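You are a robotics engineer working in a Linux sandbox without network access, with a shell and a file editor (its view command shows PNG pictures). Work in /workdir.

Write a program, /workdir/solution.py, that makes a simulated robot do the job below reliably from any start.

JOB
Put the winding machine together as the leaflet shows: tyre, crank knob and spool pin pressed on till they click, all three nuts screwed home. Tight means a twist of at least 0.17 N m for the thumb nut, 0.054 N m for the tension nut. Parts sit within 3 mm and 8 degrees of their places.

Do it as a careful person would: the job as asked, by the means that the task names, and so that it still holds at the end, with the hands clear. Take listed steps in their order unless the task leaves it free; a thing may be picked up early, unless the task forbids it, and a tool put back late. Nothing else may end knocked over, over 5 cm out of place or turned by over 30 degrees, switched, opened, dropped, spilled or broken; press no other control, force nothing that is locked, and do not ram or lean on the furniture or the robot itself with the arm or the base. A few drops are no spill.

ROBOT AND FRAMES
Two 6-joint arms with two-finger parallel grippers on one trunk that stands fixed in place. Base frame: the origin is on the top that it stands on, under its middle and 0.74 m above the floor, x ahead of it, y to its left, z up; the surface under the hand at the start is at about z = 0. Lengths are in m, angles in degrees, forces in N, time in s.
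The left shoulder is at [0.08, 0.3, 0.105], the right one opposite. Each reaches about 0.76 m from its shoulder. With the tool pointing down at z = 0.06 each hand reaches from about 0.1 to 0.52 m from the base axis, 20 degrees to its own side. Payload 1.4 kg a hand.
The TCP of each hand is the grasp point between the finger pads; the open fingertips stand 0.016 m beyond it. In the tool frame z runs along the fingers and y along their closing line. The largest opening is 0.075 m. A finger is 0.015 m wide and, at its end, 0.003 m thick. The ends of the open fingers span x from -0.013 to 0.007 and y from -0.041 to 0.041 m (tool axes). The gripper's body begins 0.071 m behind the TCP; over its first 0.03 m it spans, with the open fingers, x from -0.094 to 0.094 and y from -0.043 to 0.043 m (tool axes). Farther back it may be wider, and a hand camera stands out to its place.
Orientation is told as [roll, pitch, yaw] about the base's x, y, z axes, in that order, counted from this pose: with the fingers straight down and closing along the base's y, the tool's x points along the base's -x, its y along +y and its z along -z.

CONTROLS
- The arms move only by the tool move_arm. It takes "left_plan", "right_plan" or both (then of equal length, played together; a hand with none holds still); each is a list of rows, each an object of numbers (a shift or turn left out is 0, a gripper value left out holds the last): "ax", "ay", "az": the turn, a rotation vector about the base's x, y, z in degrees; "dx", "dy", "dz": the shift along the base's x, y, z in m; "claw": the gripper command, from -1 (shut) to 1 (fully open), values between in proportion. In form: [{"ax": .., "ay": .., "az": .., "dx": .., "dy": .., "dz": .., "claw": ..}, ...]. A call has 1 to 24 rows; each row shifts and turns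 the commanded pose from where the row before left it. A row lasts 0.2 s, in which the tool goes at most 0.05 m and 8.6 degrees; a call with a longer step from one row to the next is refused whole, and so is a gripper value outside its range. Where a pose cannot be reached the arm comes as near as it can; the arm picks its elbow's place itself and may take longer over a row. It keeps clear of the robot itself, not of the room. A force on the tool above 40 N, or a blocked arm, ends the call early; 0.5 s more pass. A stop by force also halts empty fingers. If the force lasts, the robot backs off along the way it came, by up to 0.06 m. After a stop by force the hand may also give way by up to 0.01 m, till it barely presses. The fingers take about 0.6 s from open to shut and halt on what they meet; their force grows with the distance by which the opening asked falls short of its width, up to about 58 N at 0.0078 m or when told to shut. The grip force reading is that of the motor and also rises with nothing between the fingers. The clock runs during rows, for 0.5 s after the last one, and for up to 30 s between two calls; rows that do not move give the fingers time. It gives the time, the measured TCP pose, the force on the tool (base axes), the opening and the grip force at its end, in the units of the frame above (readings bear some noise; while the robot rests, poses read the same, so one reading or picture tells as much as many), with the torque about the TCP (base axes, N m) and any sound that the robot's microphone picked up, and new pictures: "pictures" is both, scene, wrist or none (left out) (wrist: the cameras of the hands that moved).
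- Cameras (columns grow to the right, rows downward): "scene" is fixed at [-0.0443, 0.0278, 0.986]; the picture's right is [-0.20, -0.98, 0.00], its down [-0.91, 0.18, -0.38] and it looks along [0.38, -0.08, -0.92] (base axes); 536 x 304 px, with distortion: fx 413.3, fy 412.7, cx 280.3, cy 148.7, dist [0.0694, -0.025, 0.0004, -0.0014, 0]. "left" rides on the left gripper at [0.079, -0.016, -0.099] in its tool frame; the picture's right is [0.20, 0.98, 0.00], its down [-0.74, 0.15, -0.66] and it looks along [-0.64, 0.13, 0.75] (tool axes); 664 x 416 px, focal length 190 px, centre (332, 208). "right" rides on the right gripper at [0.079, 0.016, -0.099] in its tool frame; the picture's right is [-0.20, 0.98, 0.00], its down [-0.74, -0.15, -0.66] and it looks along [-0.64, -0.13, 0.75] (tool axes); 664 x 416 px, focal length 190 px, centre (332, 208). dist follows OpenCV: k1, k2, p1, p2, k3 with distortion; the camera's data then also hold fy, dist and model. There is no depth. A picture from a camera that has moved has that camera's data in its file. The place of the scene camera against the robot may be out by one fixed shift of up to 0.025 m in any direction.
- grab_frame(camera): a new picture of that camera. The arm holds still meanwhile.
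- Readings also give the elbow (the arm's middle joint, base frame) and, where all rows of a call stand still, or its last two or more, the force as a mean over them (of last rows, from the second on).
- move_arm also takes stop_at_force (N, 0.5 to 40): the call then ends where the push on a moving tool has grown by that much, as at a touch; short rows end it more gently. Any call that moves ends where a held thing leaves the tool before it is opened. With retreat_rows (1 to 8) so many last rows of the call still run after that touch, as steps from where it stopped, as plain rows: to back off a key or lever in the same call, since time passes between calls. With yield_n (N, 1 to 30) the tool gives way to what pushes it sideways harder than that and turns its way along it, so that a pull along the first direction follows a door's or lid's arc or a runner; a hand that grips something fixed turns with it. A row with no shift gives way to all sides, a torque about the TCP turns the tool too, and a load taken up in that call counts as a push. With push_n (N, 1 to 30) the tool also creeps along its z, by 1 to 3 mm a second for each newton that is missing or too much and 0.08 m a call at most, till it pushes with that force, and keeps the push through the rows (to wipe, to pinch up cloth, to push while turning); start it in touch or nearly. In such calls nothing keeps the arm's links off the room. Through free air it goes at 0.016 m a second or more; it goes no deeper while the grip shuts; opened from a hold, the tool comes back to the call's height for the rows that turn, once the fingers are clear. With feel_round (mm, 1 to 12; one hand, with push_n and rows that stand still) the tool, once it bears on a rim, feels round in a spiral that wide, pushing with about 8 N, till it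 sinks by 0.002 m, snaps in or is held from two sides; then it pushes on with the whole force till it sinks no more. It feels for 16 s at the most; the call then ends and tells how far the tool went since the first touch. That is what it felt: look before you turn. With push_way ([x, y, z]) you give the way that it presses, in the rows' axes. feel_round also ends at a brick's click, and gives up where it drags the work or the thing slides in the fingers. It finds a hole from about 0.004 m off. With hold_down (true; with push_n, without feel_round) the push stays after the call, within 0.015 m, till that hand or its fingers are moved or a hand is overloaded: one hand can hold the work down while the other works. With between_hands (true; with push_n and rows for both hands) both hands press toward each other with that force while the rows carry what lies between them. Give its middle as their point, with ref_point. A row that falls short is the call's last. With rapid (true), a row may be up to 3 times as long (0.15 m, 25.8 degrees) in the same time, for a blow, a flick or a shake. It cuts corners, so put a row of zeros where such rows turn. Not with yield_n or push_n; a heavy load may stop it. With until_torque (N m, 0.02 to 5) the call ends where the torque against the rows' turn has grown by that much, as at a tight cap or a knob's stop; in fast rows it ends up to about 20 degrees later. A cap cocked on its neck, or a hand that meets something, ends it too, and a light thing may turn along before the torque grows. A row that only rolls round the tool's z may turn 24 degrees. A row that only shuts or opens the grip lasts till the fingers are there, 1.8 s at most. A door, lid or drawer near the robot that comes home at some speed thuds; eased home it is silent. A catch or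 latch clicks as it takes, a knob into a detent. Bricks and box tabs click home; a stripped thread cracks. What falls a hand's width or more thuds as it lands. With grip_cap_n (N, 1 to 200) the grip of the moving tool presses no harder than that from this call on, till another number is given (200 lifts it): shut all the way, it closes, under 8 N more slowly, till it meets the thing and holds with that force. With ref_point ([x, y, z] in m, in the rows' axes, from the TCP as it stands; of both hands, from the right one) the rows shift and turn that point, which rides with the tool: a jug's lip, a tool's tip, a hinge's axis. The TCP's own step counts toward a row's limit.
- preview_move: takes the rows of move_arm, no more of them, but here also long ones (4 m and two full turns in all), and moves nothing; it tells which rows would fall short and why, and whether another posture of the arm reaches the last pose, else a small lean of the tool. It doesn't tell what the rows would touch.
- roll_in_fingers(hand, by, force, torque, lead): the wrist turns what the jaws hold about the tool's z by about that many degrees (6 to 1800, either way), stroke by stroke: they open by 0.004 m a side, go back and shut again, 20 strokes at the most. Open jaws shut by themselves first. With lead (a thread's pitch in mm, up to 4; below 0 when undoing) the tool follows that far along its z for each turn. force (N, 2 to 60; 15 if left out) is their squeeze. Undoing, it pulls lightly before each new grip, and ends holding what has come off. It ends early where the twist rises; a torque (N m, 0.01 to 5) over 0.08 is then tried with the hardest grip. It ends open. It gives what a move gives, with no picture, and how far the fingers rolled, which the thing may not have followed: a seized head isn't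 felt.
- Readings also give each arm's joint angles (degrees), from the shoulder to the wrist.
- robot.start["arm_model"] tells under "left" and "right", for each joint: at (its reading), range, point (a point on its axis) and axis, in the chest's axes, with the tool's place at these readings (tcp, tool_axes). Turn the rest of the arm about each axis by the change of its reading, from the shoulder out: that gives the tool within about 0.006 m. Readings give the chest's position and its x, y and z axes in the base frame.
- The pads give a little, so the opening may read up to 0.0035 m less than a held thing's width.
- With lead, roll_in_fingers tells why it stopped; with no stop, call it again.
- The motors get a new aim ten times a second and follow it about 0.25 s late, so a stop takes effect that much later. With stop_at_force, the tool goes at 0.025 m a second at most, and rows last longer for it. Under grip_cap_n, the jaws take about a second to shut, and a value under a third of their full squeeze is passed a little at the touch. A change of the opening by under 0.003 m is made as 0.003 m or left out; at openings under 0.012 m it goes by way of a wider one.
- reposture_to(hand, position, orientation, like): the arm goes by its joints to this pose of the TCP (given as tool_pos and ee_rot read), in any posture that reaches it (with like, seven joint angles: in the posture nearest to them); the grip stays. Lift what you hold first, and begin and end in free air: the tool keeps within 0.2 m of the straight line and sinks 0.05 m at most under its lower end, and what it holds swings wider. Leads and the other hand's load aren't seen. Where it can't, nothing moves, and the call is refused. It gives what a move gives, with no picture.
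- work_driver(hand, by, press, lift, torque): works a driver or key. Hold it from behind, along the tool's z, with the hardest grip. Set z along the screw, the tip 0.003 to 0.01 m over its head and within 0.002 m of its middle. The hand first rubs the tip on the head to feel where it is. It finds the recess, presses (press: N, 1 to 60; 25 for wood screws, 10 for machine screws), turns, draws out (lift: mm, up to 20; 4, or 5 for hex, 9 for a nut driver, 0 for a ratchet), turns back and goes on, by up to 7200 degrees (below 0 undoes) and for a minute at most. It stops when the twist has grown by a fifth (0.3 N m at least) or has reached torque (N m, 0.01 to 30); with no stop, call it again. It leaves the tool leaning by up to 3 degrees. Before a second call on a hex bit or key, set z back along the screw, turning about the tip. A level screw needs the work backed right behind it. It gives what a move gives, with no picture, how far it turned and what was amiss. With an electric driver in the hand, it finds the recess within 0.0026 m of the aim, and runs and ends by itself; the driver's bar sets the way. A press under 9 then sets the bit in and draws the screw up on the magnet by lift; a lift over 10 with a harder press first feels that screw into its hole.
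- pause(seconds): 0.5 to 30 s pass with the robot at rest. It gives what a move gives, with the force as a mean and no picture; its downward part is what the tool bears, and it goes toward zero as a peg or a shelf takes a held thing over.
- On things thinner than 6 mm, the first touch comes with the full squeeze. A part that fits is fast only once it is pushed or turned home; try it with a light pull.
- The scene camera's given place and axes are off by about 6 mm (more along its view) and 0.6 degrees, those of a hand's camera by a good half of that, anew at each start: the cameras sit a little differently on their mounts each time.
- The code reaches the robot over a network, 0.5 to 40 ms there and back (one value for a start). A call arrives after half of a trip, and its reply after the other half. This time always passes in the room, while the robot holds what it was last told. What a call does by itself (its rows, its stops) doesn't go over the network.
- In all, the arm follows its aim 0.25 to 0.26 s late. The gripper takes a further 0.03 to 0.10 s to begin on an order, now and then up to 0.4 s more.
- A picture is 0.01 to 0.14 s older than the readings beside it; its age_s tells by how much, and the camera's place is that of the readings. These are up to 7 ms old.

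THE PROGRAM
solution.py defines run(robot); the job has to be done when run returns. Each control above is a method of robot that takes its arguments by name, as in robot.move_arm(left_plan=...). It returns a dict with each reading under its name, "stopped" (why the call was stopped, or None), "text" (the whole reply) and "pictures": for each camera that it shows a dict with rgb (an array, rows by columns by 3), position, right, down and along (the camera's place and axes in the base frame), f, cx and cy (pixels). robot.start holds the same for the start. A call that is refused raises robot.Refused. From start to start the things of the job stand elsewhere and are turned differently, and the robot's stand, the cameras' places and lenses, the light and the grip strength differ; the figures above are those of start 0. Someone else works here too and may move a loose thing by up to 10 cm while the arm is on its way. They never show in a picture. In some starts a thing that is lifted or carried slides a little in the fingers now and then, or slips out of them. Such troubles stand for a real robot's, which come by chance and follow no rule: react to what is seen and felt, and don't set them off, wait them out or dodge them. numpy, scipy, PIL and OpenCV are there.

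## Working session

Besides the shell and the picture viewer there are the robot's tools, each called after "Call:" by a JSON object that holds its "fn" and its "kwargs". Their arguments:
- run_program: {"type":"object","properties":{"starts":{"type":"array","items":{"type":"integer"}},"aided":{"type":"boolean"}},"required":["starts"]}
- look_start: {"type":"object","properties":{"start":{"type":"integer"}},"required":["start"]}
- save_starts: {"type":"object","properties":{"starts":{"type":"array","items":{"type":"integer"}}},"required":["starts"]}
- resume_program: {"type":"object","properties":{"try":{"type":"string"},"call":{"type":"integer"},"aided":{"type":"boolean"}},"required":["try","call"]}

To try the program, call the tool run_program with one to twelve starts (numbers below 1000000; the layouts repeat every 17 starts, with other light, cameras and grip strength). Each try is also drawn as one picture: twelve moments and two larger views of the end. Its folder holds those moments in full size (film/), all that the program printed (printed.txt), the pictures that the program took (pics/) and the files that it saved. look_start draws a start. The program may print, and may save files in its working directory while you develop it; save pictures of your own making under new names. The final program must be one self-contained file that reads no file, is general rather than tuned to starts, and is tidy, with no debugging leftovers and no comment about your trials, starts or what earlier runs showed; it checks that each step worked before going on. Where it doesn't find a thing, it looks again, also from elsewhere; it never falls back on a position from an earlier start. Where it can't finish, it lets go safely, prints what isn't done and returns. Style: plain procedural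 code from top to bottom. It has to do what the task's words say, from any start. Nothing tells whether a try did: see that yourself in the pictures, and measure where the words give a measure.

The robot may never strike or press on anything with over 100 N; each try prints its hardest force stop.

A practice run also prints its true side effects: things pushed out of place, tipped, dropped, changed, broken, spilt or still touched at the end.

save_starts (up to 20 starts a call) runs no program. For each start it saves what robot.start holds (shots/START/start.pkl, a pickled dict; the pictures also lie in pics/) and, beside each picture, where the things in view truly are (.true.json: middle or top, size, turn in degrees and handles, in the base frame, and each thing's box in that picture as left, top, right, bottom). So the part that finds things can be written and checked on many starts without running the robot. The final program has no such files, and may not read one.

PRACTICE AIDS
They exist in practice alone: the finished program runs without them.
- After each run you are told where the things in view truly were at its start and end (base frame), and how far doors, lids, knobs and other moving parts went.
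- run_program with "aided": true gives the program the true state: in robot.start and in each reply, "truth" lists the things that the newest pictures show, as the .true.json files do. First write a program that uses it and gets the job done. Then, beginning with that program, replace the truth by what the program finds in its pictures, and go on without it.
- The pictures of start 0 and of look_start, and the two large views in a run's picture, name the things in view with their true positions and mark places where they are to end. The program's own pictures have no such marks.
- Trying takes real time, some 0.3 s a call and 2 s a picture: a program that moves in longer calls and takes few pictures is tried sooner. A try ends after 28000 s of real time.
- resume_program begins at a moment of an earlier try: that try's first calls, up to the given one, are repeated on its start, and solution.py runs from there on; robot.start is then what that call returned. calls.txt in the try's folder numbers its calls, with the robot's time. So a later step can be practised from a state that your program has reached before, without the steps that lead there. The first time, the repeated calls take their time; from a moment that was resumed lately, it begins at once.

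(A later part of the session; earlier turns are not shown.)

```bash
cd /workdir; cat src/p7*.py src/p8*.py
```

```text
TILE = 60
KEYED = ('bar', 'crank')
REVERSIBLE = ('tyre', 'spacer', 'disc', 'bobbin', 'spool')
ON_STANDS = ('bar', 'disc')
USUAL_TILTS = {'tension nut': (35,), 'thumb nut': (35,), 'spacer': (30, 60, 90), 'knob': (70, 90), 'spool pin': (80, 100)}
LYING_TILTS = {'spacer': 90, 'knob': 89, 'spool pin': 99, 'spindle': 99}
FALLEN_TILTS = (25, 50, 75, 90, 105, 140, 180)
SURVEY_STATIONS = [(-80, 0.18, 0.13, 70), (-70, 0.18, 0.13, 0), (-35, 0.18, 0.13, 0), (0, 0.18, 0.13, 0), (10, 0.18, 0.13, -70), (35, 0.18, 0.13, 0),
                   (25, 0.28, 0.13, 0), (0, 0.28, 0.13, 0), (-25, 0.28, 0.13, 0), (-50, 0.28, 0.13, 0),
                   (-35, 0.36, 0.115, 0), (-15, 0.36, 0.115, 0), (0, 0.36, 0.115, 0), (15, 0.36, 0.115, 0)]


def middle_of(body):
    return (body['edges'][:, :3].min(0) + body['edges'][:, :3].max(0)) / 2


def filling(body):
    """Points spread through a body."""
    points = middle_of(body) + grid(*np.ptp(body['edges'][:, :3], axis=0) / 2 / MM, 2.3)
    return points[depth_in(body, points) > 0]


FILLINGS = {name: filling(body) for name, body in BODIES.items()}


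def place_of(name, T):
    return carry(T, middle_of(BODIES[name]))


def tilt_of(T):
    return np.degrees(np.arccos(np.clip(T[2, 2], -1, 1)))


def levelled(T):
    """T turned by the least angle that makes its axis upright."""
    return frame(T[:3, 3], turn(unit(cross(T[:3, 2], Z)), tilt_of(T)) @ T[:3, :3])


def ground_blend(shots, images, height):
    """One map of the ground from an image of each shot, the nearer shots counting more."""
    total, weights = 0, 1e-9
    for shot, image in zip(shots, images):
        values, seen = ground_map(shot, image, height)
        weight = cv2.erode(np.float32(seen), np.ones((3, 3))) * (0.25 / np.linalg.norm(GROUND - shot['pose'][:3, 3], axis=2)) ** 6
        total, weights = total + weight * values, weights + weight
    return total / weights, weights > 0.1


def nearest_shots(shots, place, count):
    """The shots that show a place best."""
    around = place * [1, 1, 0] + grid(15, 15, 0, 15) + 10 * MM * Z
    worth = [unscreened(shot, around).mean() ** 2 / np.linalg.norm(place - shot['pose'][:3, 3]) for shot in shots]
    return [shots[k] for k in np.argsort(worth)[::-1][:count] if worth[k] > max(1.5, 0.55 * max(worth))]


def find_tray(shots, side):
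    """The grey tray on one side of the base, as (body, pose); None if there is none."""
    images = (np.float32(shot['image']) for shot in shots)
    warmth, seen = ground_blend(shots, ((image[..., 0] - image[..., 2]) / (image.sum(2) + 30) for image in images), TRAY_FLOOR)
    near = seen & (GROUND[..., 0] > 0.1) & (GROUND[..., 0] < 0.5) & (side * (GROUND[..., 1] - cell['places'][-1][1, 3]) > 0.05)
    threshold = np.mean(np.percentile(warmth[near], [8, 70]))
    fits = []
    for body in TRAYS:
        rough, merit = spot_rectangle(near * np.where(warmth < threshold, 1, -0.5), body['edges'][:, :2].max(0) / MM - 5)
        views = [(shot, body, np.eye(4), shot['hand']) for shot in nearest_shots(shots, rough[:3, 3], 5)]
        if merit > 0.3 and views:
            pose, _, found = settle(views, rough, spread_of((5, 5, 1), (0.2, 0.2, 3)), (5, 3, 2, 1.5), wobble=spread_of(1, 0.2))
            fits.append((found, body, pose))
    if not fits:
        return None
    _, body, pose = max(fits, key=lambda fit: fit[0])
    return body, frame(pose[:3, 3] * [1, 1, 0], turn(Z, yaw_of(pose)))


def floor_at(places):
    """The height of whatever surface lies at each place."""
    height = np.zeros(len(places))
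    for body, T in cell['trays']:
        height[(abs(carry(inv(T), places)[:, :2]) < body['edges'][:, :2].max(0) - 3 * MM).all(1)] = TRAY_FLOOR * MM
    height[(abs(carry(inv(cell['places'][-1]), places)[:, :2]) < np.array(DECK_OUTLINE[2]) * MM).all(1)] = DECK * MM
    return height


def colour_match(shot, name, points):
    """How like a part's colour the shot is at each point (0 to 1): by brightness, red to green and green to blue."""
    if 'light' not in shot:
        shot['light'] = np.median(shot['image'][::6, ::6]) + 8
    colour = sample(shot['image'], pixels(shot, points)[None])[0] + 8.0
    traits = np.log(np.c_[colour.mean(1) / shot['light'], colour[:, :2] / colour[:, 1:]])
    usual, scatter = COLOURS[name]
    return np.exp(-0.5 * np.sum(((traits - usual) / scatter) ** 2, 1))


def likeness(shots, name, T, screens=()):
    """How well shots bear out a part at a pose, by its edges and its colour."""
    scores, counts, matches = 0, 30, []
    for shot in shots:
        score, count = agreement(shot, BODIES[name], T, shot['hand'] + list(screens), grid(1, 1, 0, 0.5))
        points = carry(T, FILLINGS[name][::1 + len(FILLINGS[name]) // 150])
        points = points[unscreened(shot, points)]
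        scores, counts = scores + score.max(), counts + count
        matches += list(colour_match(shot, name, points)) if len(points) else []
    return scores / counts * min(1, 2 * np.mean(matches or [0]))


def attitudes(name, tilts):
    """A part's poses at these tilts and all bearings, its middle over the origin and its lowest point level with it."""
    body = BODIES[name]
    points = body['edges'][:, :3] - middle_of(body)
    for tilt in tilts:
        lean = turn(X if name in KEYED else Y, tilt)
        leant = points @ lean.T
        swing = np.hypot(*leant[:, :2].T).max() * (1 if name in KEYED else np.sin(np.radians(tilt)))
        span = 180 if name == 'bar' or name in REVERSIBLE and tilt == 90 else 360
        for yaw in np.linspace(0, span, int(np.radians(span) * swing / (5 * MM)) + 1, endpoint=False):
            yield frame(-leant[:, 2].min() * Z, turn(Z, yaw) @ lean) @ frame(-middle_of(body))


def resting(name, place, R):
    """The pose of a part that is turned by R and rests on the floor with its middle over a place."""
    T = frame(place, R) @ frame(-middle_of(BODIES[name]))
    return raised(T, (floor_at(place[None])[0] - carry(T, BODIES[name]['edges'][:, :3])[:, 2].min()) / MM)


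def softened(shots):
    return [dict(shot, edges=cv2.GaussianBlur(shot['edges'], (0, 0), 0.9)) for shot in shots]


def tiles_round(shots, middle, reach):
    """Square patches of ground round a place, each with the shots that show it best."""
    soft = softened(shots)
    tiles = [(place, nearest_shots(soft, place, 2)) for place in middle * [1, 1, 0] + grid(*reach, 0, TILE)]
    return [tile for tile in tiles if tile[1]]


def on_open_table(place):
    """Whether a place lies ahead of the robot's feet and short of the leaflet."""
    back = max((carry(T, body['edges'][:, :3])[:, 0].max() for body, T in cell['trays']), default=0.5)
    on_foot = any((abs(place - arm['points'][0])[:2] < (0.05, 0.11)).all() for arm in cell['arms'].values())
    return 0.04 < place[0] < back + 0.03 and not on_foot and np.linalg.norm(place) > 0.09


def scan(tiles, name, tilts, reach=TILE / 2):
    """The poses on the tiles that suit a part's edges best, the likeliest first."""
    body, poses, results = BODIES[name], list(attitudes(name, tilts)), []
    for place, shots in tiles:
        shifts = grid(reach, reach, 0, 2)
        shifts[:, 2] = floor_at(place + shifts)
        shifts = np.vstack([shifts, shifts + 7 * MM * Z]) if name in ON_STANDS else shifts
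        colour = np.mean([np.maximum(*[colour_match(shot, name, place + shifts + z * MM * Z) for z in (3, 9)]) for shot in shots], 0)
        if np.sum(colour > 0.3) < 6:
            continue
        merits = []
        for T in poses:
            scores = [agreement(shot, body, frame(place) @ T, shot['hand'], shifts, 90) for shot in shots]
            merits.append(sum(score for score, _ in scores) / (sum(count for _, count in scores) + 30))
        merits = np.array(merits) * np.minimum(1, 0.6 + colour) * np.where(shifts[:, 2] > floor_at(place + shifts), 1.2, 1)
        for _ in range(2):
            k, i = np.unravel_index(merits.argmax(), merits.shape)
            results.append((merits[k, i], place + shifts[i], frame(place + shifts[i]) @ poses[k]))
            merits[:, np.linalg.norm(shifts - shifts[i], axis=1) < 14 * MM] = -1
    kept = []
    for result in sorted(results, key=lambda result: -result[0]):
        if on_open_table(result[1]) and all(np.linalg.norm(result[1] - other[1]) > 14 * MM for other in kept):
            kept.append(result)
    return [T for _, _, T in kept]


def examine(shots, name, rough):
    """Fits a part to the shots from a rough pose; gives how well they bear it out, and the pose."""
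    body = BODIES[name]
    rims = [tray for tray in cell['trays'] if by_rim(tray, place_of(name, rough))]
    views = [(shot, body, np.eye(4), shot['hand'] + rims) for shot in shots]
    centre = frame(middle_of(body))
    centred = [(shot, body, inv(centre), screens) for shot, _, _, screens in views]
    starts = [rough]
    if name in KEYED or name in ('knob', 'spool pin') and tilt_of(rough) > 60:
        starts.append(nudged(rough, np.r_[0, 0, 0, 0, 0, np.pi], place_of(name, rough)))
    if name == 'wheel':
        starts = [rough @ frame(R=turn(Z, yaw)) for yaw in (0, 22, 45, 67)]
    fits = []
    for T in starts:
        if name == 'bar':
            T = settle(views, T, spread_of(3, (0, 0, 3)), (2.5, 2, 1.5), wobble=spread_of(0.6, 0.2))[0]
            T = search(views, [T], grid(24, 0, 0, 0.8) @ T[:3, :3].T)[0]
        free = settle(centred, T @ centre, spread_of(3, 10), (2.5, 2, 1.5, 1, 1), wobble=spread_of(0.6, 0.2))[0]
        fits.append((1 if rims or tilt_of(free) > 65 else 0.75, free @ inv(centre)))
        if tilt_of(free) < 20 or tilt_of(T) < 1:
            level = T if tilt_of(T) < 1 else levelled(free) @ inv(centre)
            fits.append((1.1, settle(views, level, spread_of(2, (0, 0, 8)), (2, 1.5, 1, 1), wobble=spread_of(0.6, 0.2))[0]))
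        if name in LYING_TILTS and abs(tilt_of(free) - LYING_TILTS[name]) < 25:
            lying = resting(name, place_of(name, free @ inv(centre)), turn(Z, yaw_of(free[:, [2]])) @ turn(Y, LYING_TILTS[name])) @ centre
            lying = settle(centred, lying, spread_of((2, 2, 0.5), (0, 0, 10)), (2, 1.5, 1, 1), wobble=spread_of(0.6, 0.2))[0]
            fits.append((1.15, lying @ inv(centre)))
    return max(((favour * likeness(shots, name, T, rims), T) for favour, T in fits), key=lambda fit: fit[0])


def by_rim(tray, place):
    return abs((abs(carry(inv(tray[1]), place)[:2]) - tray[0]['edges'][:, :2].max(0)).max()) < 25 * MM


def sightings_of(shots, tiles, name, tilts, most):
    """The places on the tiles where a part may lie, level or at these tilts; the likeliest first."""
    options = []
    for rough in scan(tiles, name, (0,))[:most] + (scan(tiles, name, tilts)[:most] if tilts else []):
        merit, T = examine(nearest_shots(shots, place_of(name, rough), 3), name, rough)
        options.append(dict(name=name, pose=T, merit=merit, place=place_of(name, T)))
    return sorted(options, key=lambda option: -option['merit'])


def identify(shots, tiles, names):
    """Tells which of the named parts lie where on the tiles: a list of things, each with its name and pose."""
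    options = [option for name in dict.fromkeys(names)
               for option in sightings_of(shots, tiles, name, USUAL_TILTS.get(name), 2 if name in ('bar', 'wheel') else 5)
               if floor_at(option['place'][None])[0] < DECK * MM]
    spots = []
    for option in sorted(options, key=lambda option: -option['merit']):
        option['spot'] = next((k for k, spot in enumerate(spots) if np.linalg.norm((spot - option['place'])[:2]) < 12 * MM), len(spots))
        spots += [option['place']] * (option['spot'] == len(spots))
    merits, best = np.zeros((len(names), len(spots))), {}
    for option in sorted(options, key=lambda option: option['merit']):
        merits[np.array(names) == option['name'], option['spot']] = option['merit']
        best[option['name'], option['spot']] = option
    cell['options'] = options  #D
    return [best[names[row], spot] for row, spot in zip(*linear_sum_assignment(-merits)) if merits[row, spot] > 0.15]


def survey(arm):
    """Shots of all the ground in front of an arm."""
    shots = []
    for bearing, radius, height, aside in SURVEY_STATIONS:
        travel(arm, pointing(polar(arm, bearing, radius, height), arm['side'] * (bearing + aside)), width=0)
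        shots.append(look(arm))
    return shots
TIP = 16.5
# Each grip's width, its height over the part's foot and its depth in the fingers (mm), and its force.
GRIPS = {'spindle': (11.9, 26, 8, 30), 'tyre': (25.7, 5.5, 3.5, 6), 'wheel': (17.7, 28, 10, 45), 'spacer': (15.3, 14, 6, 25),
         'bar': (30, 4, 3.5, 55), 'thumb nut': (23.8, 9.3, 5, 25), 'disc': (26, 3, 4, 25), 'tension nut': (21.2, 9.3, 5, 25),
         'crank': (19.2, 4.5, 3.5, 40), 'knob': (16.6, 19, 6, 50), 'spool pin': (19.8, 7, 5, 50), 'bobbin': (20, 6, 5.5, 15),
         'spool': (27.8, 8, 6.5, 20), 'shaft': (5.9, 26, 6, 30), 'crank pin': (6, 14.5, 4.5, 40),
         'knob ends': (26.5, 13.9, 6, 20), 'spacer ends': (19, 10, 5.5, 20)}
# How much higher (mm) a part comes to sit in the fingers than the pictures before the grasp suggest.
GRIP_CREEP = 1.1
PRESS_FITS = ('knob', 'spool pin')
# For each nut, the twist (N m) to which it is tightened and the grip (N) for that.
TWISTS = {'thumb nut': (0.25, 40), 'tension nut': (0.09, 20)}
HAND_BLOCKS = [(-71, box(-95, 95, -44, 44)), (-62, box(-62, 20, -68, 68))]
HAND = shape(*[loft((-150, outline), (z, outline), step=200) for z, outline in HAND_BLOCKS])
HAND_CORNERS = np.array([(x, y, z) for front, outline in HAND_BLOCKS for x, y in outline for z in (front, -130)]) * MM
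FINGER_CORNERS = np.array([(x, y, z) for z, far, near, _, thick in FINGER_SECTIONS[1:] for x in (far, (far + near) / 2, near)
                           for y in (0, thick)]) * MM


def placed(*but):
    return [thing for thing in cell['things'] if thing['pose'] is not None and not any(thing is other for other in but)]


def solids(*but):
    """All that is known to stand on the table, as (body, pose)."""
    return [(BASE, cell['places'][-1])] + cell['trays'] + cell['stands'] + [(BODIES[thing['name']], thing['pose']) for thing in placed(*but)]


def outline_points(bodies):
    return np.vstack([carry(T, body['edges'][:, :3]) for body, T in bodies])


def clutter(place, *but):
    """Points on and under all that stands near a place."""
    points = outline_points(solids(*but))
    points = points[np.linalg.norm((points - place)[:, :2], axis=1) < 0.14]
    points = (points[:, None] - np.arange(0, 0.09, 0.005)[:, None] * Z).reshape(-1, 3)
    points = points[points[:, 2] > 2 * MM]
    return points[np.unique(np.round(points / (2 * MM)).astype(int) @ [1, 2000, 4000000], return_index=True)[1]]


def finger_points(tool, width):
    return np.vstack([carry(tool, (FINGER_CORNERS + Y * width / 2) * [1, side, 1]) for side in (1, -1)])


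def in_bounds(tool, width):
    """Whether the hand stays above the floor, off the robot's pole and, where it is low, close to the trays."""
    tips, corners = finger_points(tool, width), carry(tool, HAND_CORNERS)
    if (tips[:, 2] - floor_at(tips)).min() < 0 or (corners[:, 2] - floor_at(corners)).min() < 5 * MM:
        return False
    rims = outline_points(cell['trays'])
    beyond = corners[:, 0] - 0.4 * corners[:, 2] > rims[:, 0].max() + 0.035
    aside = (corners[:, 2] < 0.12) & ((corners[:, 1] > rims[:, 1].max() + 0.085) | (corners[:, 1] < rims[:, 1].min() - 0.15))
    return not (beyond | aside | (np.hypot(*corners[:, :2].T) < 0.06)).any()


def clearance(cloud, tool, width, opening):
    """How far (mm) the hand stays from the points while its fingers go between a width and an opening."""
    local = carry(inv(tool), cloud)
    high = local[local[:, 2] < -60 * MM]
    gap = abs(local[:, 1])
    local[:, 1] = np.where(gap < width / 2 + 1.5 * MM, gap - width / 2, np.maximum(1.5 * MM, gap - opening / 2))
    near = local[(local[:, 2] < 22 * MM) & (local[:, 1] < 30 * MM) & (abs(local[:, 0] + 25 * MM) < 40 * MM)]
    return -max(depth_in(FINGERS[1], near).max(initial=-1), depth_in(HAND, high).max(initial=-1) + 4 * MM) / MM


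def with_level_y(T):
    """The pose of a round part, spun about its axis so that its y is level."""
    return frame(T[:3, 3], turn(Z, np.degrees(np.arctan2(T[1, 2], T[0, 2]))) @ turn(Y, tilt_of(T)))


def grasps(arm, thing):
    """All the ways to hold a thing with the fingers more or less down, the cheapest first."""
    name, T = thing['name'], thing['pose']
    poses = [T] + [T @ frame(2 * middle_of(BODIES[name]), turn(Y, 180))] * int(name in REVERSIBLE and tilt_of(T) > 45)
    grips = ['shaft'] if name == 'spool pin' and tilt_of(T) > 30 else [name] + ['crank pin'] * (name == 'crank')
    grips += [name + ' ends'] * int(name in ('knob', 'spacer') and tilt_of(T) > 60)
    ahead, ways = bearing_from(arm, T[:3, 3]), []
    for grip, pose in product(grips, poses if name in KEYED else map(with_level_y, poses)):
        _, height, bite, _ = GRIPS[grip]
        point, endwise = np.array([CRANK_THROW * (grip == 'crank pin'), 0, height]) * MM, grip.endswith('ends')
        for spin, lean in product(range(0, 360, 180 if grip in KEYED else 15), (-90, 90) if endwise else range(-180, 180, 5)):
            spun = pose @ frame(R=turn(Z, spin))
            R = spun[:3, :3] @ turn(Y, -lean) @ turn(Z, 90 * endwise) @ DOWN
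            slant, sideways = np.degrees(np.arccos(np.clip(-R[2, 2], -1, 1))), abs(np.degrees(np.arcsin(np.clip(R[2, 1], -1, 1))))
            roll = wrapped(np.degrees(np.arctan2(-R[0, 1], R[1, 1])) - ahead)
            if slant < 47 and sideways < 35 and abs(roll) < 135:
                direct = lean == 0 and grip == name and tilt_of(pose) < 10
                cost = 1.5 * (not direct) + np.interp(abs(lean), (45, 55, 60), (0, 0.5, 2)) + slant / 80 + sideways / 20 + abs(roll) / 300
                ways += [dict(cost=cost + 0.4 * less, grip=grip, point=point, direct=direct, pose=pose if name in KEYED else spun, lean=lean,
                              tool=frame(carry(pose, point), R) @ frame((0, 0, (bite - less - TIP) * MM)))
                         for less in (0, 1, 2.2, 3.5) if bite - less + 4 * abs(R[2, 0]) > 2.2]
    return sorted(ways, key=lambda way: way['cost'])


def plan_grasp(arm, thing, seat):
    """The best way to take a thing, and whether it can go from there straight to its seat; None if there is no way."""
    name = thing['name']
    points = outline_points([(BODIES[name], thing['pose'])])
    above = (points[:, 2] - floor_at(points)).min()
    rise = np.clip(above - 7 * MM * (name in ON_STANDS and above > 3.5 * MM), -4 * MM, 4 * MM)
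    around, best, most, previews = clutter(points.mean(0), thing) + rise * Z, None, -np.inf, 0
    for way in grasps(arm, thing):
        tool, width = way['tool'], GRIPS[way['grip']][0] * MM
        if 4.5 - way['cost'] <= most or previews > 60:
            break
        if not in_bounds(raised(tool, -rise / MM), width + 8 * MM):
            continue
        (q, short), hover = posture(arm, tool), np.clip((points[:, 2].max() - finger_points(tool, width)[:, 2].min()) / MM + 10, 20, 45)
        if short > 1.5:
            continue
        failures = sum(np.linalg.norm(twist_between(tool, other) * [1, 1, 1, 0.04, 0.04, 0.04]) < 0.016 for other in thing['shunned'])
        penalty = way['cost'] + 2 * failures + max(0, 28 - elbow_room(arm, q)) / 5
        if 4.5 - penalty <= most or elbow_room(arm, q) < -12:
            continue
        cloud = np.vstack([around, points[abs(carry(inv(tool), points)[:, 1]) > width / 2 + 1.5 * MM]])
        room, opening = max((min(clearance(cloud, tool, width, width + 2 * gap * MM), gap / 2 + 1), width + 2 * gap * MM) for gap in (3, 4.5, 7))
        merit = room - penalty - 3 * (room < 0.5) - 3 * (room < -0.6)
        if merit <= most or room < -2.5:
            continue
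        previews += 1
        if reachable(arm, tool, hover):
            if way['direct'] and name in KEYED:
                way['direct'] = all(reachable(arm, raised(T @ inv(way['pose']) @ tool, 25)) for T in (seat, frame(seat[:3, 3], cell['places'][-1][:3, :3])))
                merit -= 1.45 * (not way['direct'])
            if merit > most:
                best, most = dict(way, opening=opening, hover=hover), merit
                best.update(room=room, rise=rise, elbow=elbow_room(arm, q), previews=previews)  #D
    return best


def free_spots(arm, owner):
    """Places within easy reach of a part's own arm with room round them, the best for the arm that holds it first."""
    rims = outline_points(cell['trays'])
    spots = np.array([polar(owner, bearing, radius, 0) for bearing in range(-60, 31, 3) for radius in np.arange(0.23, 0.38, 0.015)])
    spots = spots[(spots[:, 1] < rims[:, 1].max()) & (spots[:, 1] > rims[:, 1].min()) & (floor_at(spots) < DECK * MM)]
    spots[:, 2] = floor_at(spots)
    points = outline_points(solids())[::2, :2]
    room = np.array([np.linalg.norm(points - spot[:2], axis=1).min() for spot in spots])
    worth = np.minimum(room, 0.05) - 0.04 * np.linalg.norm(spots - tool_now(arm)[:3, 3], axis=1) - 0.1 * abs(radius_from(owner, spots) - 0.28)
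    worth -= 0.3 * np.maximum(radius_from(arm, spots) - 0.45, 0)
    chosen = []
    for spot in spots[np.argsort(-worth)][:120]:
        chosen += [spot] * all(np.linalg.norm(spot - other) > 0.03 for other in chosen)
    return chosen[:5]


def plan_rest(arm, thing):
    """Where to set the load down: upright if the hand can lean so far, else lying so that it can next time. Gives (pose, tool)."""
    name, held, width = thing['name'], thing['held'], arm['width']
    lying, spots, foot = LYING_TILTS.get(name, 90), free_spots(arm, thing['arm']), thing['arm']['points'][0]
    for tilts in ((0, 4, -4, 8, -8, 12, -12), (lying, -lying)):
        best = -np.inf, None
        for spot in spots:
            cloud = clutter(spot)
            for tilt, roll in product(tilts, range(-180, 180, 15)):
                R = turn(Z, bearing_from(arm, spot) + roll) @ turn(Y, tilt)
                pose = resting(name, spot, R)
                points, tool = outline_points([(BODIES[name], pose)]), pose @ inv(held)
                awkward = abs(abs(roll) - 90) / 30 if name in KEYED else 3 * max(0, R[:2, 2] @ unit((spot - foot)[:2]) + 0.3)
                merit = 6 - awkward * (name in KEYED or abs(tilt) > 45) - abs(roll) / 200 - (abs(tilt) < 45) * abs(tilt) / 8
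                if merit > best[0] and tool[2, 2] < -0.6 and in_bounds(raised(tool, 1.5), width + 12 * MM):
                    apart = np.linalg.norm(points[::8, None, :2] - cloud[::3, :2], axis=2).min(initial=1) / MM
                    room = min(6, clearance(cloud, tool, width, width + 14 * MM), apart - 6)
                    if room > 1 and merit + room - 6 > best[0] and reachable(arm, tool, 25):
                        best = merit + room - 6, (pose, tool)
            if best[0] > 4.4:
                break
        if best[1] is not None:
            return best[1]
    return None


def tool_for(seat, held, yaw):
    """The tool's pose that puts a round load upright on a seat, the camera looking toward the yaw."""
    load = pointing((0, 0, 0), yaw) @ held
    return frame(seat[:3, 3], levelled(load)[:3, :3]) @ inv(held)


def plan_yaw(arm, thing, seat, lift, rolls=range(-90, 91, 10)):
    """The yaw at which the hand has most room at a seat, and sees it best; None if the seat is out of reach."""
    cloud, ahead = clutter(seat[:3, 3], thing), bearing_from(arm, seat[:3, 3])
    wide = cloud[np.linalg.norm((cloud - seat[:3, 3])[:, :2], axis=1) > arm['width'] / 2 + 2 * MM]
    others = solids(thing)
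    worth = []
    for roll in rolls:
        tool = tool_for(seat, thing['held'], ahead + roll)
        eye, top = (raised(tool, lift) @ camera_on_tool(arm))[:3, 3], raised(seat, lift - 5)[:3, 3] + 12 * MM * unit(tool[:3, 0])
        screened = any(hidden(body, carry(inv(T), top[None]), carry(inv(T), eye))[0] for body, T in others)
        worth.append((min(clearance(wide, tool, arm['width'], arm['width'] + 10 * MM), 8) - abs(roll) / 60 - 3 * screened, ahead + roll))
    for _, yaw in sorted(worth, reverse=True):
        tool = tool_for(seat, thing['held'], yaw)
        if posture(arm, raised(tool, lift))[1] < 3 and reachable(arm, tool):
            return yaw
    return None
```

```bash
cd /workdir; cat src/p9*.py
```

```text
TIME_LIMIT = 2000
NUDGES = [(0, 0), (0, 0), (-1.3, 0), (1.3, 0), (0, 1.5), (0, -1.5), (-2.7, 0), (2.7, 0), (0, 3), (0, -3)]
WIGGLE = [dict(dx=x * MM, dy=y * MM) for x, y in ((2, 0), (-2, 2), (-2, -2), (2, -2), (2, 2), (-2, 2), (-2, -2), (2, -2), (0, 2))] + still(3)


def go(arm, T, **options):
    """Goes to a pose, on the way above all that stands on the table."""
    hang = 0
    for tool in (tool_now(arm), T):
        load = [(BODIES[thing['name']], tool @ thing['held']) for thing in [arm['load']] if thing]
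        hang = max(hang, tool[2, 3] - outline_points([(HAND, tool)] + finger_frames(tool, 0.04) + load)[:, 2].min())
    return travel(arm, T, outline_points(solids())[:, 2].max() + 12 * MM + hang, **options)


def use(arm):
    """Takes the other arm out of this one's way."""
    other = other_arm(arm)
    if np.linalg.norm(tool_now(other)[:3, 3] - parking(other)[:3, 3]) > 0.02:
        go(other, parking(other))


def parking(arm):
    return pointing(polar(arm, 20, 0.22, 0.16), 20 * arm['side'])


def facing(arm):
    """The yaw toward which the hand's camera looks."""
    return yaw_of(tool_now(arm) @ frame(R=DOWN))


def two_views(arm, place):
    """Shots of a place from two sides."""
    radius, bearing = radius_from(arm, place), bearing_from(arm, place)
    points = outline_points(solids())
    spot = polar(arm, arm['side'] * bearing, np.interp(radius, (0.18, 0.4, 0.46, 0.7), (0.18, 0.4, 0.42, 0.66)), 0)
    spot[2] = max(55 * MM, points[np.linalg.norm((points - spot)[:, :2], axis=1) < 0.075, 2].max(initial=0) + 12 * MM) + TIP * MM
    first, lean = np.copysign(np.interp(radius, (0.15, 0.17, 0.46, 0.52), (70, 45, 45, 25)), -wrist_roll(arm)), np.interp(radius, (0.42, 0.58), (0, 40))
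    views = [frame(spot, turn(Z, bearing) @ turn(Y, -lean) @ turn(Z, aside) @ DOWN) for aside in (first, -first)]
    go(arm, views[0], width=0.06)
    shots = [look(arm)]
    glide(arm, views[1:])
    return shots + [look(arm)]


def rivals(option, thing):
    """The other things that are thought to lie at an option's place."""
    return [other for other in placed(thing) if np.linalg.norm((option['place'] - place_of(other['name'], other['pose']))[:2]) < 11 * MM]


def ranked(options, thing, shots):
    """The options, the best first: not where another thing shows better, and less so where a grasp has found nothing."""
    kept = []
    for option in options:
        near = nearest_shots(shots, option['place'], 2)
        if not any(other['fitted'] or other['name'] == thing['name'] or examine(near, other['name'], other['pose'])[0] > option['merit']
                   for other in rivals(option, thing)):
            failures = sum(np.linalg.norm(option['place'] - place) < 10 * MM for place in thing['empty'])
            kept.append(dict(option, merit=option['merit'] * 0.75 ** failures))
    return sorted(kept, key=lambda option: -option['merit'])


def refresh(shots, thing):
    """Refits the tray and the loose things next to a thing."""
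    place, soft = place_of(thing['name'], thing['pose']), softened(shots)
    for k, (body, T) in enumerate(cell['trays']):
        if by_rim((body, T), place):
            T = search([(shot, body, np.eye(4), shot['hand']) for shot in soft], [T], grid(8, 8, 0, 1))[0]
            views = [(shot, body, np.eye(4), shot['hand']) for shot in shots]
            cell['trays'][k] = body, settle(views, T, spread_of((1.5, 1.5, 0), (0, 0, 0.5)), (1.5, 1))[0]
    for other in placed(thing):
        if not other['fitted'] and np.linalg.norm(place_of(other['name'], other['pose']) - place) < 0.06:
            T, merit = search([(shot, BODIES[other['name']], np.eye(4), shot['hand']) for shot in soft], [other['pose']], grid(8, 8, 0, 1))
            other['pose'] = T if merit > 0.15 else other['pose']


def close_look(arm, thing, rough, least):
    """Looks for a thing round a rough pose and notes where it lies. Gives the shots, or None if it isn't there."""
    name = thing['name']
    place = place_of(name, rough)
    shots = two_views(arm, place)
    views = [(shot, BODIES[name], np.eye(4), shot['hand']) for shot in softened(shots)]
    merit, T = examine(shots, name, search(views, [rough], grid(12, 12, 2, 2))[0])
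    options = [dict(merit=merit, pose=T, place=place_of(name, T))]
    if merit < 0.6 or tilt_of(T) > 1:
        options += sightings_of(shots, tiles_round(shots, place, (0, 0)), name, FALLEN_TILTS if thing['fell'] else USUAL_TILTS.get(name), 2)
    options = ranked(options, thing, shots)
    print('LOOK', name, [(round(float(o['merit']), 2), (o['place'] * 1e3).round(1), round(tilt_of(o['pose']))) for o in options[:2]], check(name))  #D
    if not options or options[0]['merit'] < least:
        return None
    for other in rivals(options[0], thing):
        other['pose'] = None
    thing['pose'] = options[0]['pose']
    refresh(shots, thing)
    return shots


def seek(arm, thing, shots, tilts):
    """The likeliest poses of a thing on an arm's side of the table, each at another place."""
    name, roughs = thing['name'], []
    options = ranked(sightings_of(shots, tiles_round(shots, np.r_[0.28, 0.22 * arm['side'], 0], (240, 300)), name, tilts, 8), thing, shots)
    print('SEEK', name, tilts, [(round(float(o['merit']), 2), (o['place'] * 1e3).round()) for o in options[:4]], check(name))  #D
    for option in options:
        fresh = all(np.linalg.norm(option['place'] - place_of(name, rough)) > 25 * MM for rough in roughs)
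        roughs += [option['pose']] * int(fresh and option['merit'] > max(0.15, 0.6 * options[0]['merit']))
    return roughs[:3]


def other_arm(arm):
    return next(other for other in cell['arms'].values() if other is not arm)


def locate(thing, helper):
    """Finds a thing where it was last seen, else on its side of the table, else on the other.

    Gives the arm that is to take it (its own, unless that is too far off or needs a helper) and that arm's shots; or None."""
    own, other = thing['arm'], other_arm(thing['arm'])
    usual = FALLEN_TILTS if thing['fell'] else USUAL_TILTS.get(thing['name'])
    for viewer, tilts, least in ((None, None, 0.22), (own, usual, 0.27), (other, usual, 0.3), (own, FALLEN_TILTS, 0.2)):
        roughs = [] if thing['pose'] is None else [thing['pose']]
        if cell['time'] > TIME_LIMIT:
            break
        if viewer is not None:
            thing.update(pose=None, fell=tilts == FALLEN_TILTS)
            use(viewer)
            roughs = seek(viewer, thing, survey(viewer), tilts)
        for rough in roughs:
            near, far = (radius_from(arm, place_of(thing['name'], rough)) for arm in (own, other))
            arm = other if near > max(0.5, far) or helper and near < 0.14 and far < 0.66 else own
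            use(arm)
            shots = close_look(arm, thing, rough, least)
            if shots:
                return arm, shots
    return None


def watch_load(arm, shot, shift):
    """Refits how the load sits in the fingers, given how far (mm) it may have shifted; False if it is gone."""
    thing, axes = arm['load'], shot['tool'][:3, :3]
    T, turned = shot['tool'] @ thing['held'], np.kron(np.eye(2), axes)
    views = [(shot, BODIES[thing['name']], np.eye(4), shot['hand'])]
    shifts = np.vstack([grid(4, 0.5, 0, 0.5), grid(0, 0.5, 6, 0.5)] if shift[2] > shift[0] else [grid(4, 1, 0, 0.5)]) @ axes.T
    guess, merit = search(views, [T], shifts)
    if merit < 0.45:
        pads = carry(shot['tool'], 10 * MM * Z)
        tipped, better = search(views, [nudged(T, np.r_[0, 0, 0, np.radians(angle) * axes[:, 1]], pads) for angle in range(-40, 41, 4)], shifts)
        if better > 1.25 * merit:
            T, guess, merit = tipped, tipped, better
    spread = turned @ spread_of(shift, (0.7, 2, 2 if thing['name'] in KEYED else 0.01)) @ turned.T
    T, _, found = settle(views, T, spread, (1.5, 1, 1, 1), guess)
    if found > 0.33:
        thing['held'] = inv(shot['tool']) @ T
    print('  HELD merit %.2f found %.2f' % (merit, found), (inv(shot['tool']) @ T)[:3, 3] * 1e3, 'axis', np.degrees((inv(shot['tool']) @ T)[:2, 2]))  #D
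    return holding(arm)


def holding(arm):
    """Whether the fingers still hold their load; if not, it is to be looked for below them."""
    thing = arm['load']
    if thing and abs(arm['width'] - thing['width']) > 2.5 * MM + 0.1 * thing['width']:
        print('LOST', thing['name'], arm['width'], check(thing['name']))  #D
        thing.update(pose=frame(tool_now(arm)[:3, 3] * [1, 1, 0]), fell=True)
        arm['load'] = None
    return arm['load'] is not None


def pick(arm, thing, way, shots):
    """Takes a thing in the planned way and lifts it; False if that fails."""
    name, (width, _, _, squeeze) = thing['name'], GRIPS[way['grip']]
    body, grip, hover = BODIES[name], inv(way['pose']) @ way['tool'], way['hover']
    go(arm, raised(way['tool'], hover), width=max(way['opening'] + 10 * MM, 0.045))
    shots = shots + [look(arm)]
    views = [(shot, body, np.eye(4), shot['hand']) for shot in shots]
    loose = 0.01 if tilt_of(way['pose']) < 1 else 3
    pose = settle(views, way['pose'], spread_of(1.5, (loose, loose, 3 if name in KEYED else loose)), (2, 1.5, 1), wobble=spread_of(0.4, 0.15))[0]
    pose = max([pose, search(views[-1:], [pose], grid(5, 5, 0, 0.7))[0]], key=lambda T: likeness(shots[-1:], name, T) * (1.2 if T is pose else 1))
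    pose = settle(views[-1:], pose, spread_of((1.5, 1.5, 0.2), 0.01), (1.5, 1))[0]
    merit = likeness(shots[-1:], name, pose)
    print('PICK', name, 'merit %.2f' % merit, (pose - way['pose'])[:3, 3] * 1e3, {k: round(float(v) * (1e3 if k in ('rise', 'opening') else 1), 1) for k, v in way.items() if k not in ('tool', 'pose', 'grip', 'point')}, 'yaw', round(yaw_of(way['tool'] @ frame(R=DOWN))))  #D
    if merit < 0.12:
        thing['empty'].append(place_of(name, pose))
        return False
    tool = pose @ grip
    glide(arm, [raised(tool, hover - 6)], width=way['opening'])
    glide(arm, [raised(tool, 4)], 0.012)
    arrive(arm, tool, tries=3)
    miss = twist_between(tool, tool_now(arm))[:3] / MM
    print('  miss', miss)  #D
    if np.linalg.norm(miss) < 4:
        set_jaws(arm, 0, grip_cap_n=squeeze)
    if abs(arm['width'] - width * MM) > 2 * MM + 0.06 * width * MM:
        thing['empty'].append(place_of(name, pose))
        set_jaws(arm, way['opening'])
        ease_off(arm)
        go_up(arm, 25)
        return False
    held = inv(tool_now(arm)) @ pose
    held[1:3, 3] -= carry(held, way['point'])[1], GRIP_CREEP * MM
    if name in ON_STANDS and outline_points([(body, pose)])[:, 2].min() > 9.5 * MM:
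        cell['stands'].append((body, raised(pose, -6 * (name == 'bar'))))
    thing.update(pose=None, held=held, width=arm['width'], empty=[], shunned=[])
    arm['load'] = thing
    go_up(arm, 22)
    return holding(arm) and watch_load(arm, look(arm), (2, 0.5, 0.5))


def let_go(arm, gap):
    """Takes the push off the load and opens the fingers by a gap (mm)."""
    thing = arm['load']
    thing['pose'], arm['load'] = tool_now(arm) @ thing['held'], None
    ease_off(arm)
    set_jaws(arm, arm['width'] + gap * MM)


def set_down(arm):
    """Sets the load down on a free spot."""
    thing = arm['load']
    pose, tool = plan_rest(arm, thing) or (None, None)
    print('REST', None if pose is None else (pose[:3, 3] * 1e3, tilt_of(pose), tool[2, :3]))  #D
    if pose is None:
        spot = free_spots(arm, thing['arm'])[0]
        tool = pointing(spot + 45 * MM * Z, bearing_from(arm, spot))
    go(arm, raised(tool, 20))
    if holding(arm):
        glide(arm, [raised(tool, 5)], 0.012)
        push(arm, 3, still(18 if pose is None else 7))
        thing['fell'] = pose is None
        let_go(arm, 14)
        go_up(arm, 35)


def fetch(thing, seat):
    """Gets a thing upright into a hand, standing it up or turning it first if need be. Gives the arm, or None."""
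    for _ in range(9):
        arm, shots = locate(thing, len(thing['shunned']) % 2) or (None, None)
        if arm is None:
            return None
        way = plan_grasp(arm, thing, seat)
        if way is None or not pick(arm, thing, way, shots):
            print('NOT PICKED', thing['name'], way is None)  #D
            thing['shunned'].append(way['tool'] if way else np.eye(4))
        elif way['direct'] and abs(thing['held'][0, 2]) < 0.12 and arm is thing['arm']:
            return arm
        else:
            set_down(arm)
    return None


def base_in(shot, screens=()):
    """The base's pose as a shot shows it; None if it isn't about where it was."""
    base, screens = cell['places'][-1], shot['hand'] + list(screens) + fitted_bodies()
    views, green = [(shot, BASE, np.eye(4), screens)], [(green_only(shot), DECK_TOP, np.eye(4), screens)]
    spread = spread_of((4, 4, 3), (0.7, 0.7, 1.5))
    guesses = [base, search([(softened([shot])[0], BASE, np.eye(4), screens)], [base], grid(6, 6, 6, 1.5))[0],
               settle(green, base, spread, (10, 6, 4, 3, 2))[0]]
    pose, _, found = max((settle(views, base, spread, (2, 1.5, 1, 1), guess) for guess in guesses), key=lambda fit: fit[2])
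    if found < 0.45:
        spread = spread_of((10, 10, 3), (0.7, 0.7, 5))
        rough = settle(green, base, spread, (20, 14, 10, 6, 3, 2))[0]
        pose, _, found = max((pose, None, found), settle(views, base, spread, guess=rough), key=lambda fit: fit[2])
    print('  base found %.2f' % found, twist_between(base, pose) * [1e3, 1e3, 1e3, 57, 57, 57])  #D
    if found < 0.33:
        return None
    if np.linalg.norm(twist_between(base, pose) * [1, 1, 0, 0, 0, 0.1]) > 3 * MM:
        move_base(pose)
    return pose


def follow_crank(shot, base, knob):
    """Moves the knob's seat to where a shot shows the crank's pin."""
    crank = next(thing for thing in placed() if thing['name'] == 'crank')
    T = base @ inv(cell['places'][-1]) @ crank['pose']
    views = [(shot, BODIES['crank'], np.eye(4), shot['hand'] + [(BODIES['knob'], shot['tool'] @ knob['held'])])]
    T, merit = search(views, [T @ frame(R=turn(Z, yaw)) for yaw in range(-30, 31, 2)], grid(0.6, 0.6, 1.2))
    T, _, found = settle(views, T, spread_of((0.4, 0.4, 0.6), (1, 1, 2)), (1.5, 1, 1))
    print('  crank merit %.2f found %.2f yaw %.1f' % (merit, found, yaw_of(inv(base) @ T)), carry(inv(base) @ T, np.r_[CRANK_THROW, 0, 19] * MM) * 1e3, check('crank', True))  #D
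    if found > 0.25:
        crank['pose'] = cell['places'][-1] @ inv(base) @ T
        knob['seat'][:2, 3] = carry(inv(base) @ T, np.r_[CRANK_THROW, 0, 19] * MM)[:2]


def height_over(arm, seat):
    """How far (mm) the load's foot is above a seat."""
    return ((tool_now(arm) @ arm['load']['held'])[2, 3] - seat[2, 3]) / MM


def press_held(arm, seat):
    """Presses the load home, harder till it clicks."""
    clicks = cell['clicks']
    for force in (22, 30):
        if holding(arm) and cell['clicks'] == clicks:
            push(arm, force, still(12))
            print('  PRESS', force, height_over(arm, seat), cell['clicks'] - clicks)  #D


def work_down(arm, seat, entry, low):
    """Pushes the load down from over its post's top (mm over the seat) to below a height, wiggling or pressing it where it sticks."""
    push(arm, 5, still((entry - low) / 2.2 + 8))
    if holding(arm) and arm['load']['name'] in PRESS_FITS:
        press_held(arm, seat)
    elif holding(arm) and low < height_over(arm, seat) < entry - 3.5:
        print('  wiggle at', height_over(arm, seat))  #D
        push(arm, 6, WIGGLE)
    return holding(arm) and height_over(arm, seat) < low


def lower_on(arm, entry, low):
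    """Brings the load over its seat, and down its post from one height over that seat (mm) to below another.

    Gives the seat as last seen, or None."""
    thing, yaw = arm['load'], None
    name = thing['name']

    def aim():
        return seat @ inv(thing['held']) if name in KEYED else tool_for(seat, thing['held'], yaw)

    for attempt, nudge in enumerate(NUDGES):
        if yaw is None:
            seat = cell['places'][-1] @ thing['seat']
            yaw = 0 if name in KEYED else plan_yaw(arm, thing, seat, entry + 3)
            if yaw is None:
                return None
            go(arm, raised(aim(), entry + 11))
        if not holding(arm):
            return None
        arrive(arm, raised(aim(), entry + 4), 2.5 * MM, 2)
        shot = look(arm)
        if not watch_load(arm, shot, (1.5, 0.4, 0.7) if attempt else (0.7, 0.4, 1.5)) or abs(thing['held'][0, 2]) > 0.15:
            return None
        base = base_in(shot, [(BODIES[name], shot['tool'] @ thing['held'])])
        if base is None:
            yaw = None
            if not find_base(arm):
                return None
            continue
        if name == 'knob':
            follow_crank(shot, base, thing)
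        seat = frame((base @ thing['seat'])[:3, 3], turn(Z, yaw_of(base @ thing['seat'])))
        goal = aim() @ frame(np.r_[nudge, 0] * MM)
        arrive(arm, raised(goal, entry + 3), 0.8 * MM, 5)
        print('TRY', name, nudge, 'start', twist_between(raised(goal, entry + 3), tool_now(arm)) * [1e3, 1e3, 1e3, 57, 57, 57])  #D
        down = work_down(arm, seat, entry, low)
        if not holding(arm):
            return None
        print('  pushed to %.1f (want < %.1f of %.1f)' % (height_over(arm, seat), low, entry), twist_between(goal, tool_now(arm)) * [1e3, 1e3, 1e3, 57, 57, 57])  #D
        if down and height_over(arm, seat) > (2 if name in TWISTS else -7):
            return seat
        height = height_over(arm, seat)
        if abs(height - entry) < 4 and name not in KEYED + PRESS_FITS:
            # The load stands on its post, which tells how far along the camera's line of sight it really is.
            sight = thing['held'][:3, 3] - camera_on_tool(arm)[:3, 3]
            thing['held'][:3, 3] += 0.7 * sight / sight[2] * (height - entry + 0.3) * MM
        ease_off(arm)
        go_up(arm, entry + 7 - height)
    return None


def height_seen(arm, thing):
    """Looks how far (mm) above its seat a thing sits on the base, and notes its pose; None if it isn't there."""
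    body, thing['pose'] = BODIES[thing['name']], cell['places'][-1] @ thing['seat']
    for attempt in range(3):
        if attempt:
            go(arm, pointing(thing['pose'][:3, 3] * [1, 1, 0] + 0.115 * Z, bearing_from(arm, thing['pose'][:3, 3]) + 100 * attempt - 150), width=0.06)
        shot = look(arm)
        base = base_in(shot, [(body, cell['places'][-1] @ thing['seat'])])
        if base is not None:
            seat = base @ thing['seat']
            poses = [seat @ frame(R=turn(Z, yaw)) for yaw in (range(-16, 17, 2) if thing['name'] == 'crank' else [0])]
            T, merit = search([(shot, body, np.eye(4), shot['hand'] + fitted_bodies())], poses, grid(0.8, 0.8, 9, 0.4) + 6 * MM * Z)
            print('SEEN', thing['name'], 'merit %.2f' % merit, (T - seat)[:3, 3] * 1e3, check(thing['name'], True))  #D
            if merit > 0.2:
                thing['pose'] = cell['places'][-1] @ inv(base) @ T
                return (T - seat)[2, 3] / MM
    return None
```

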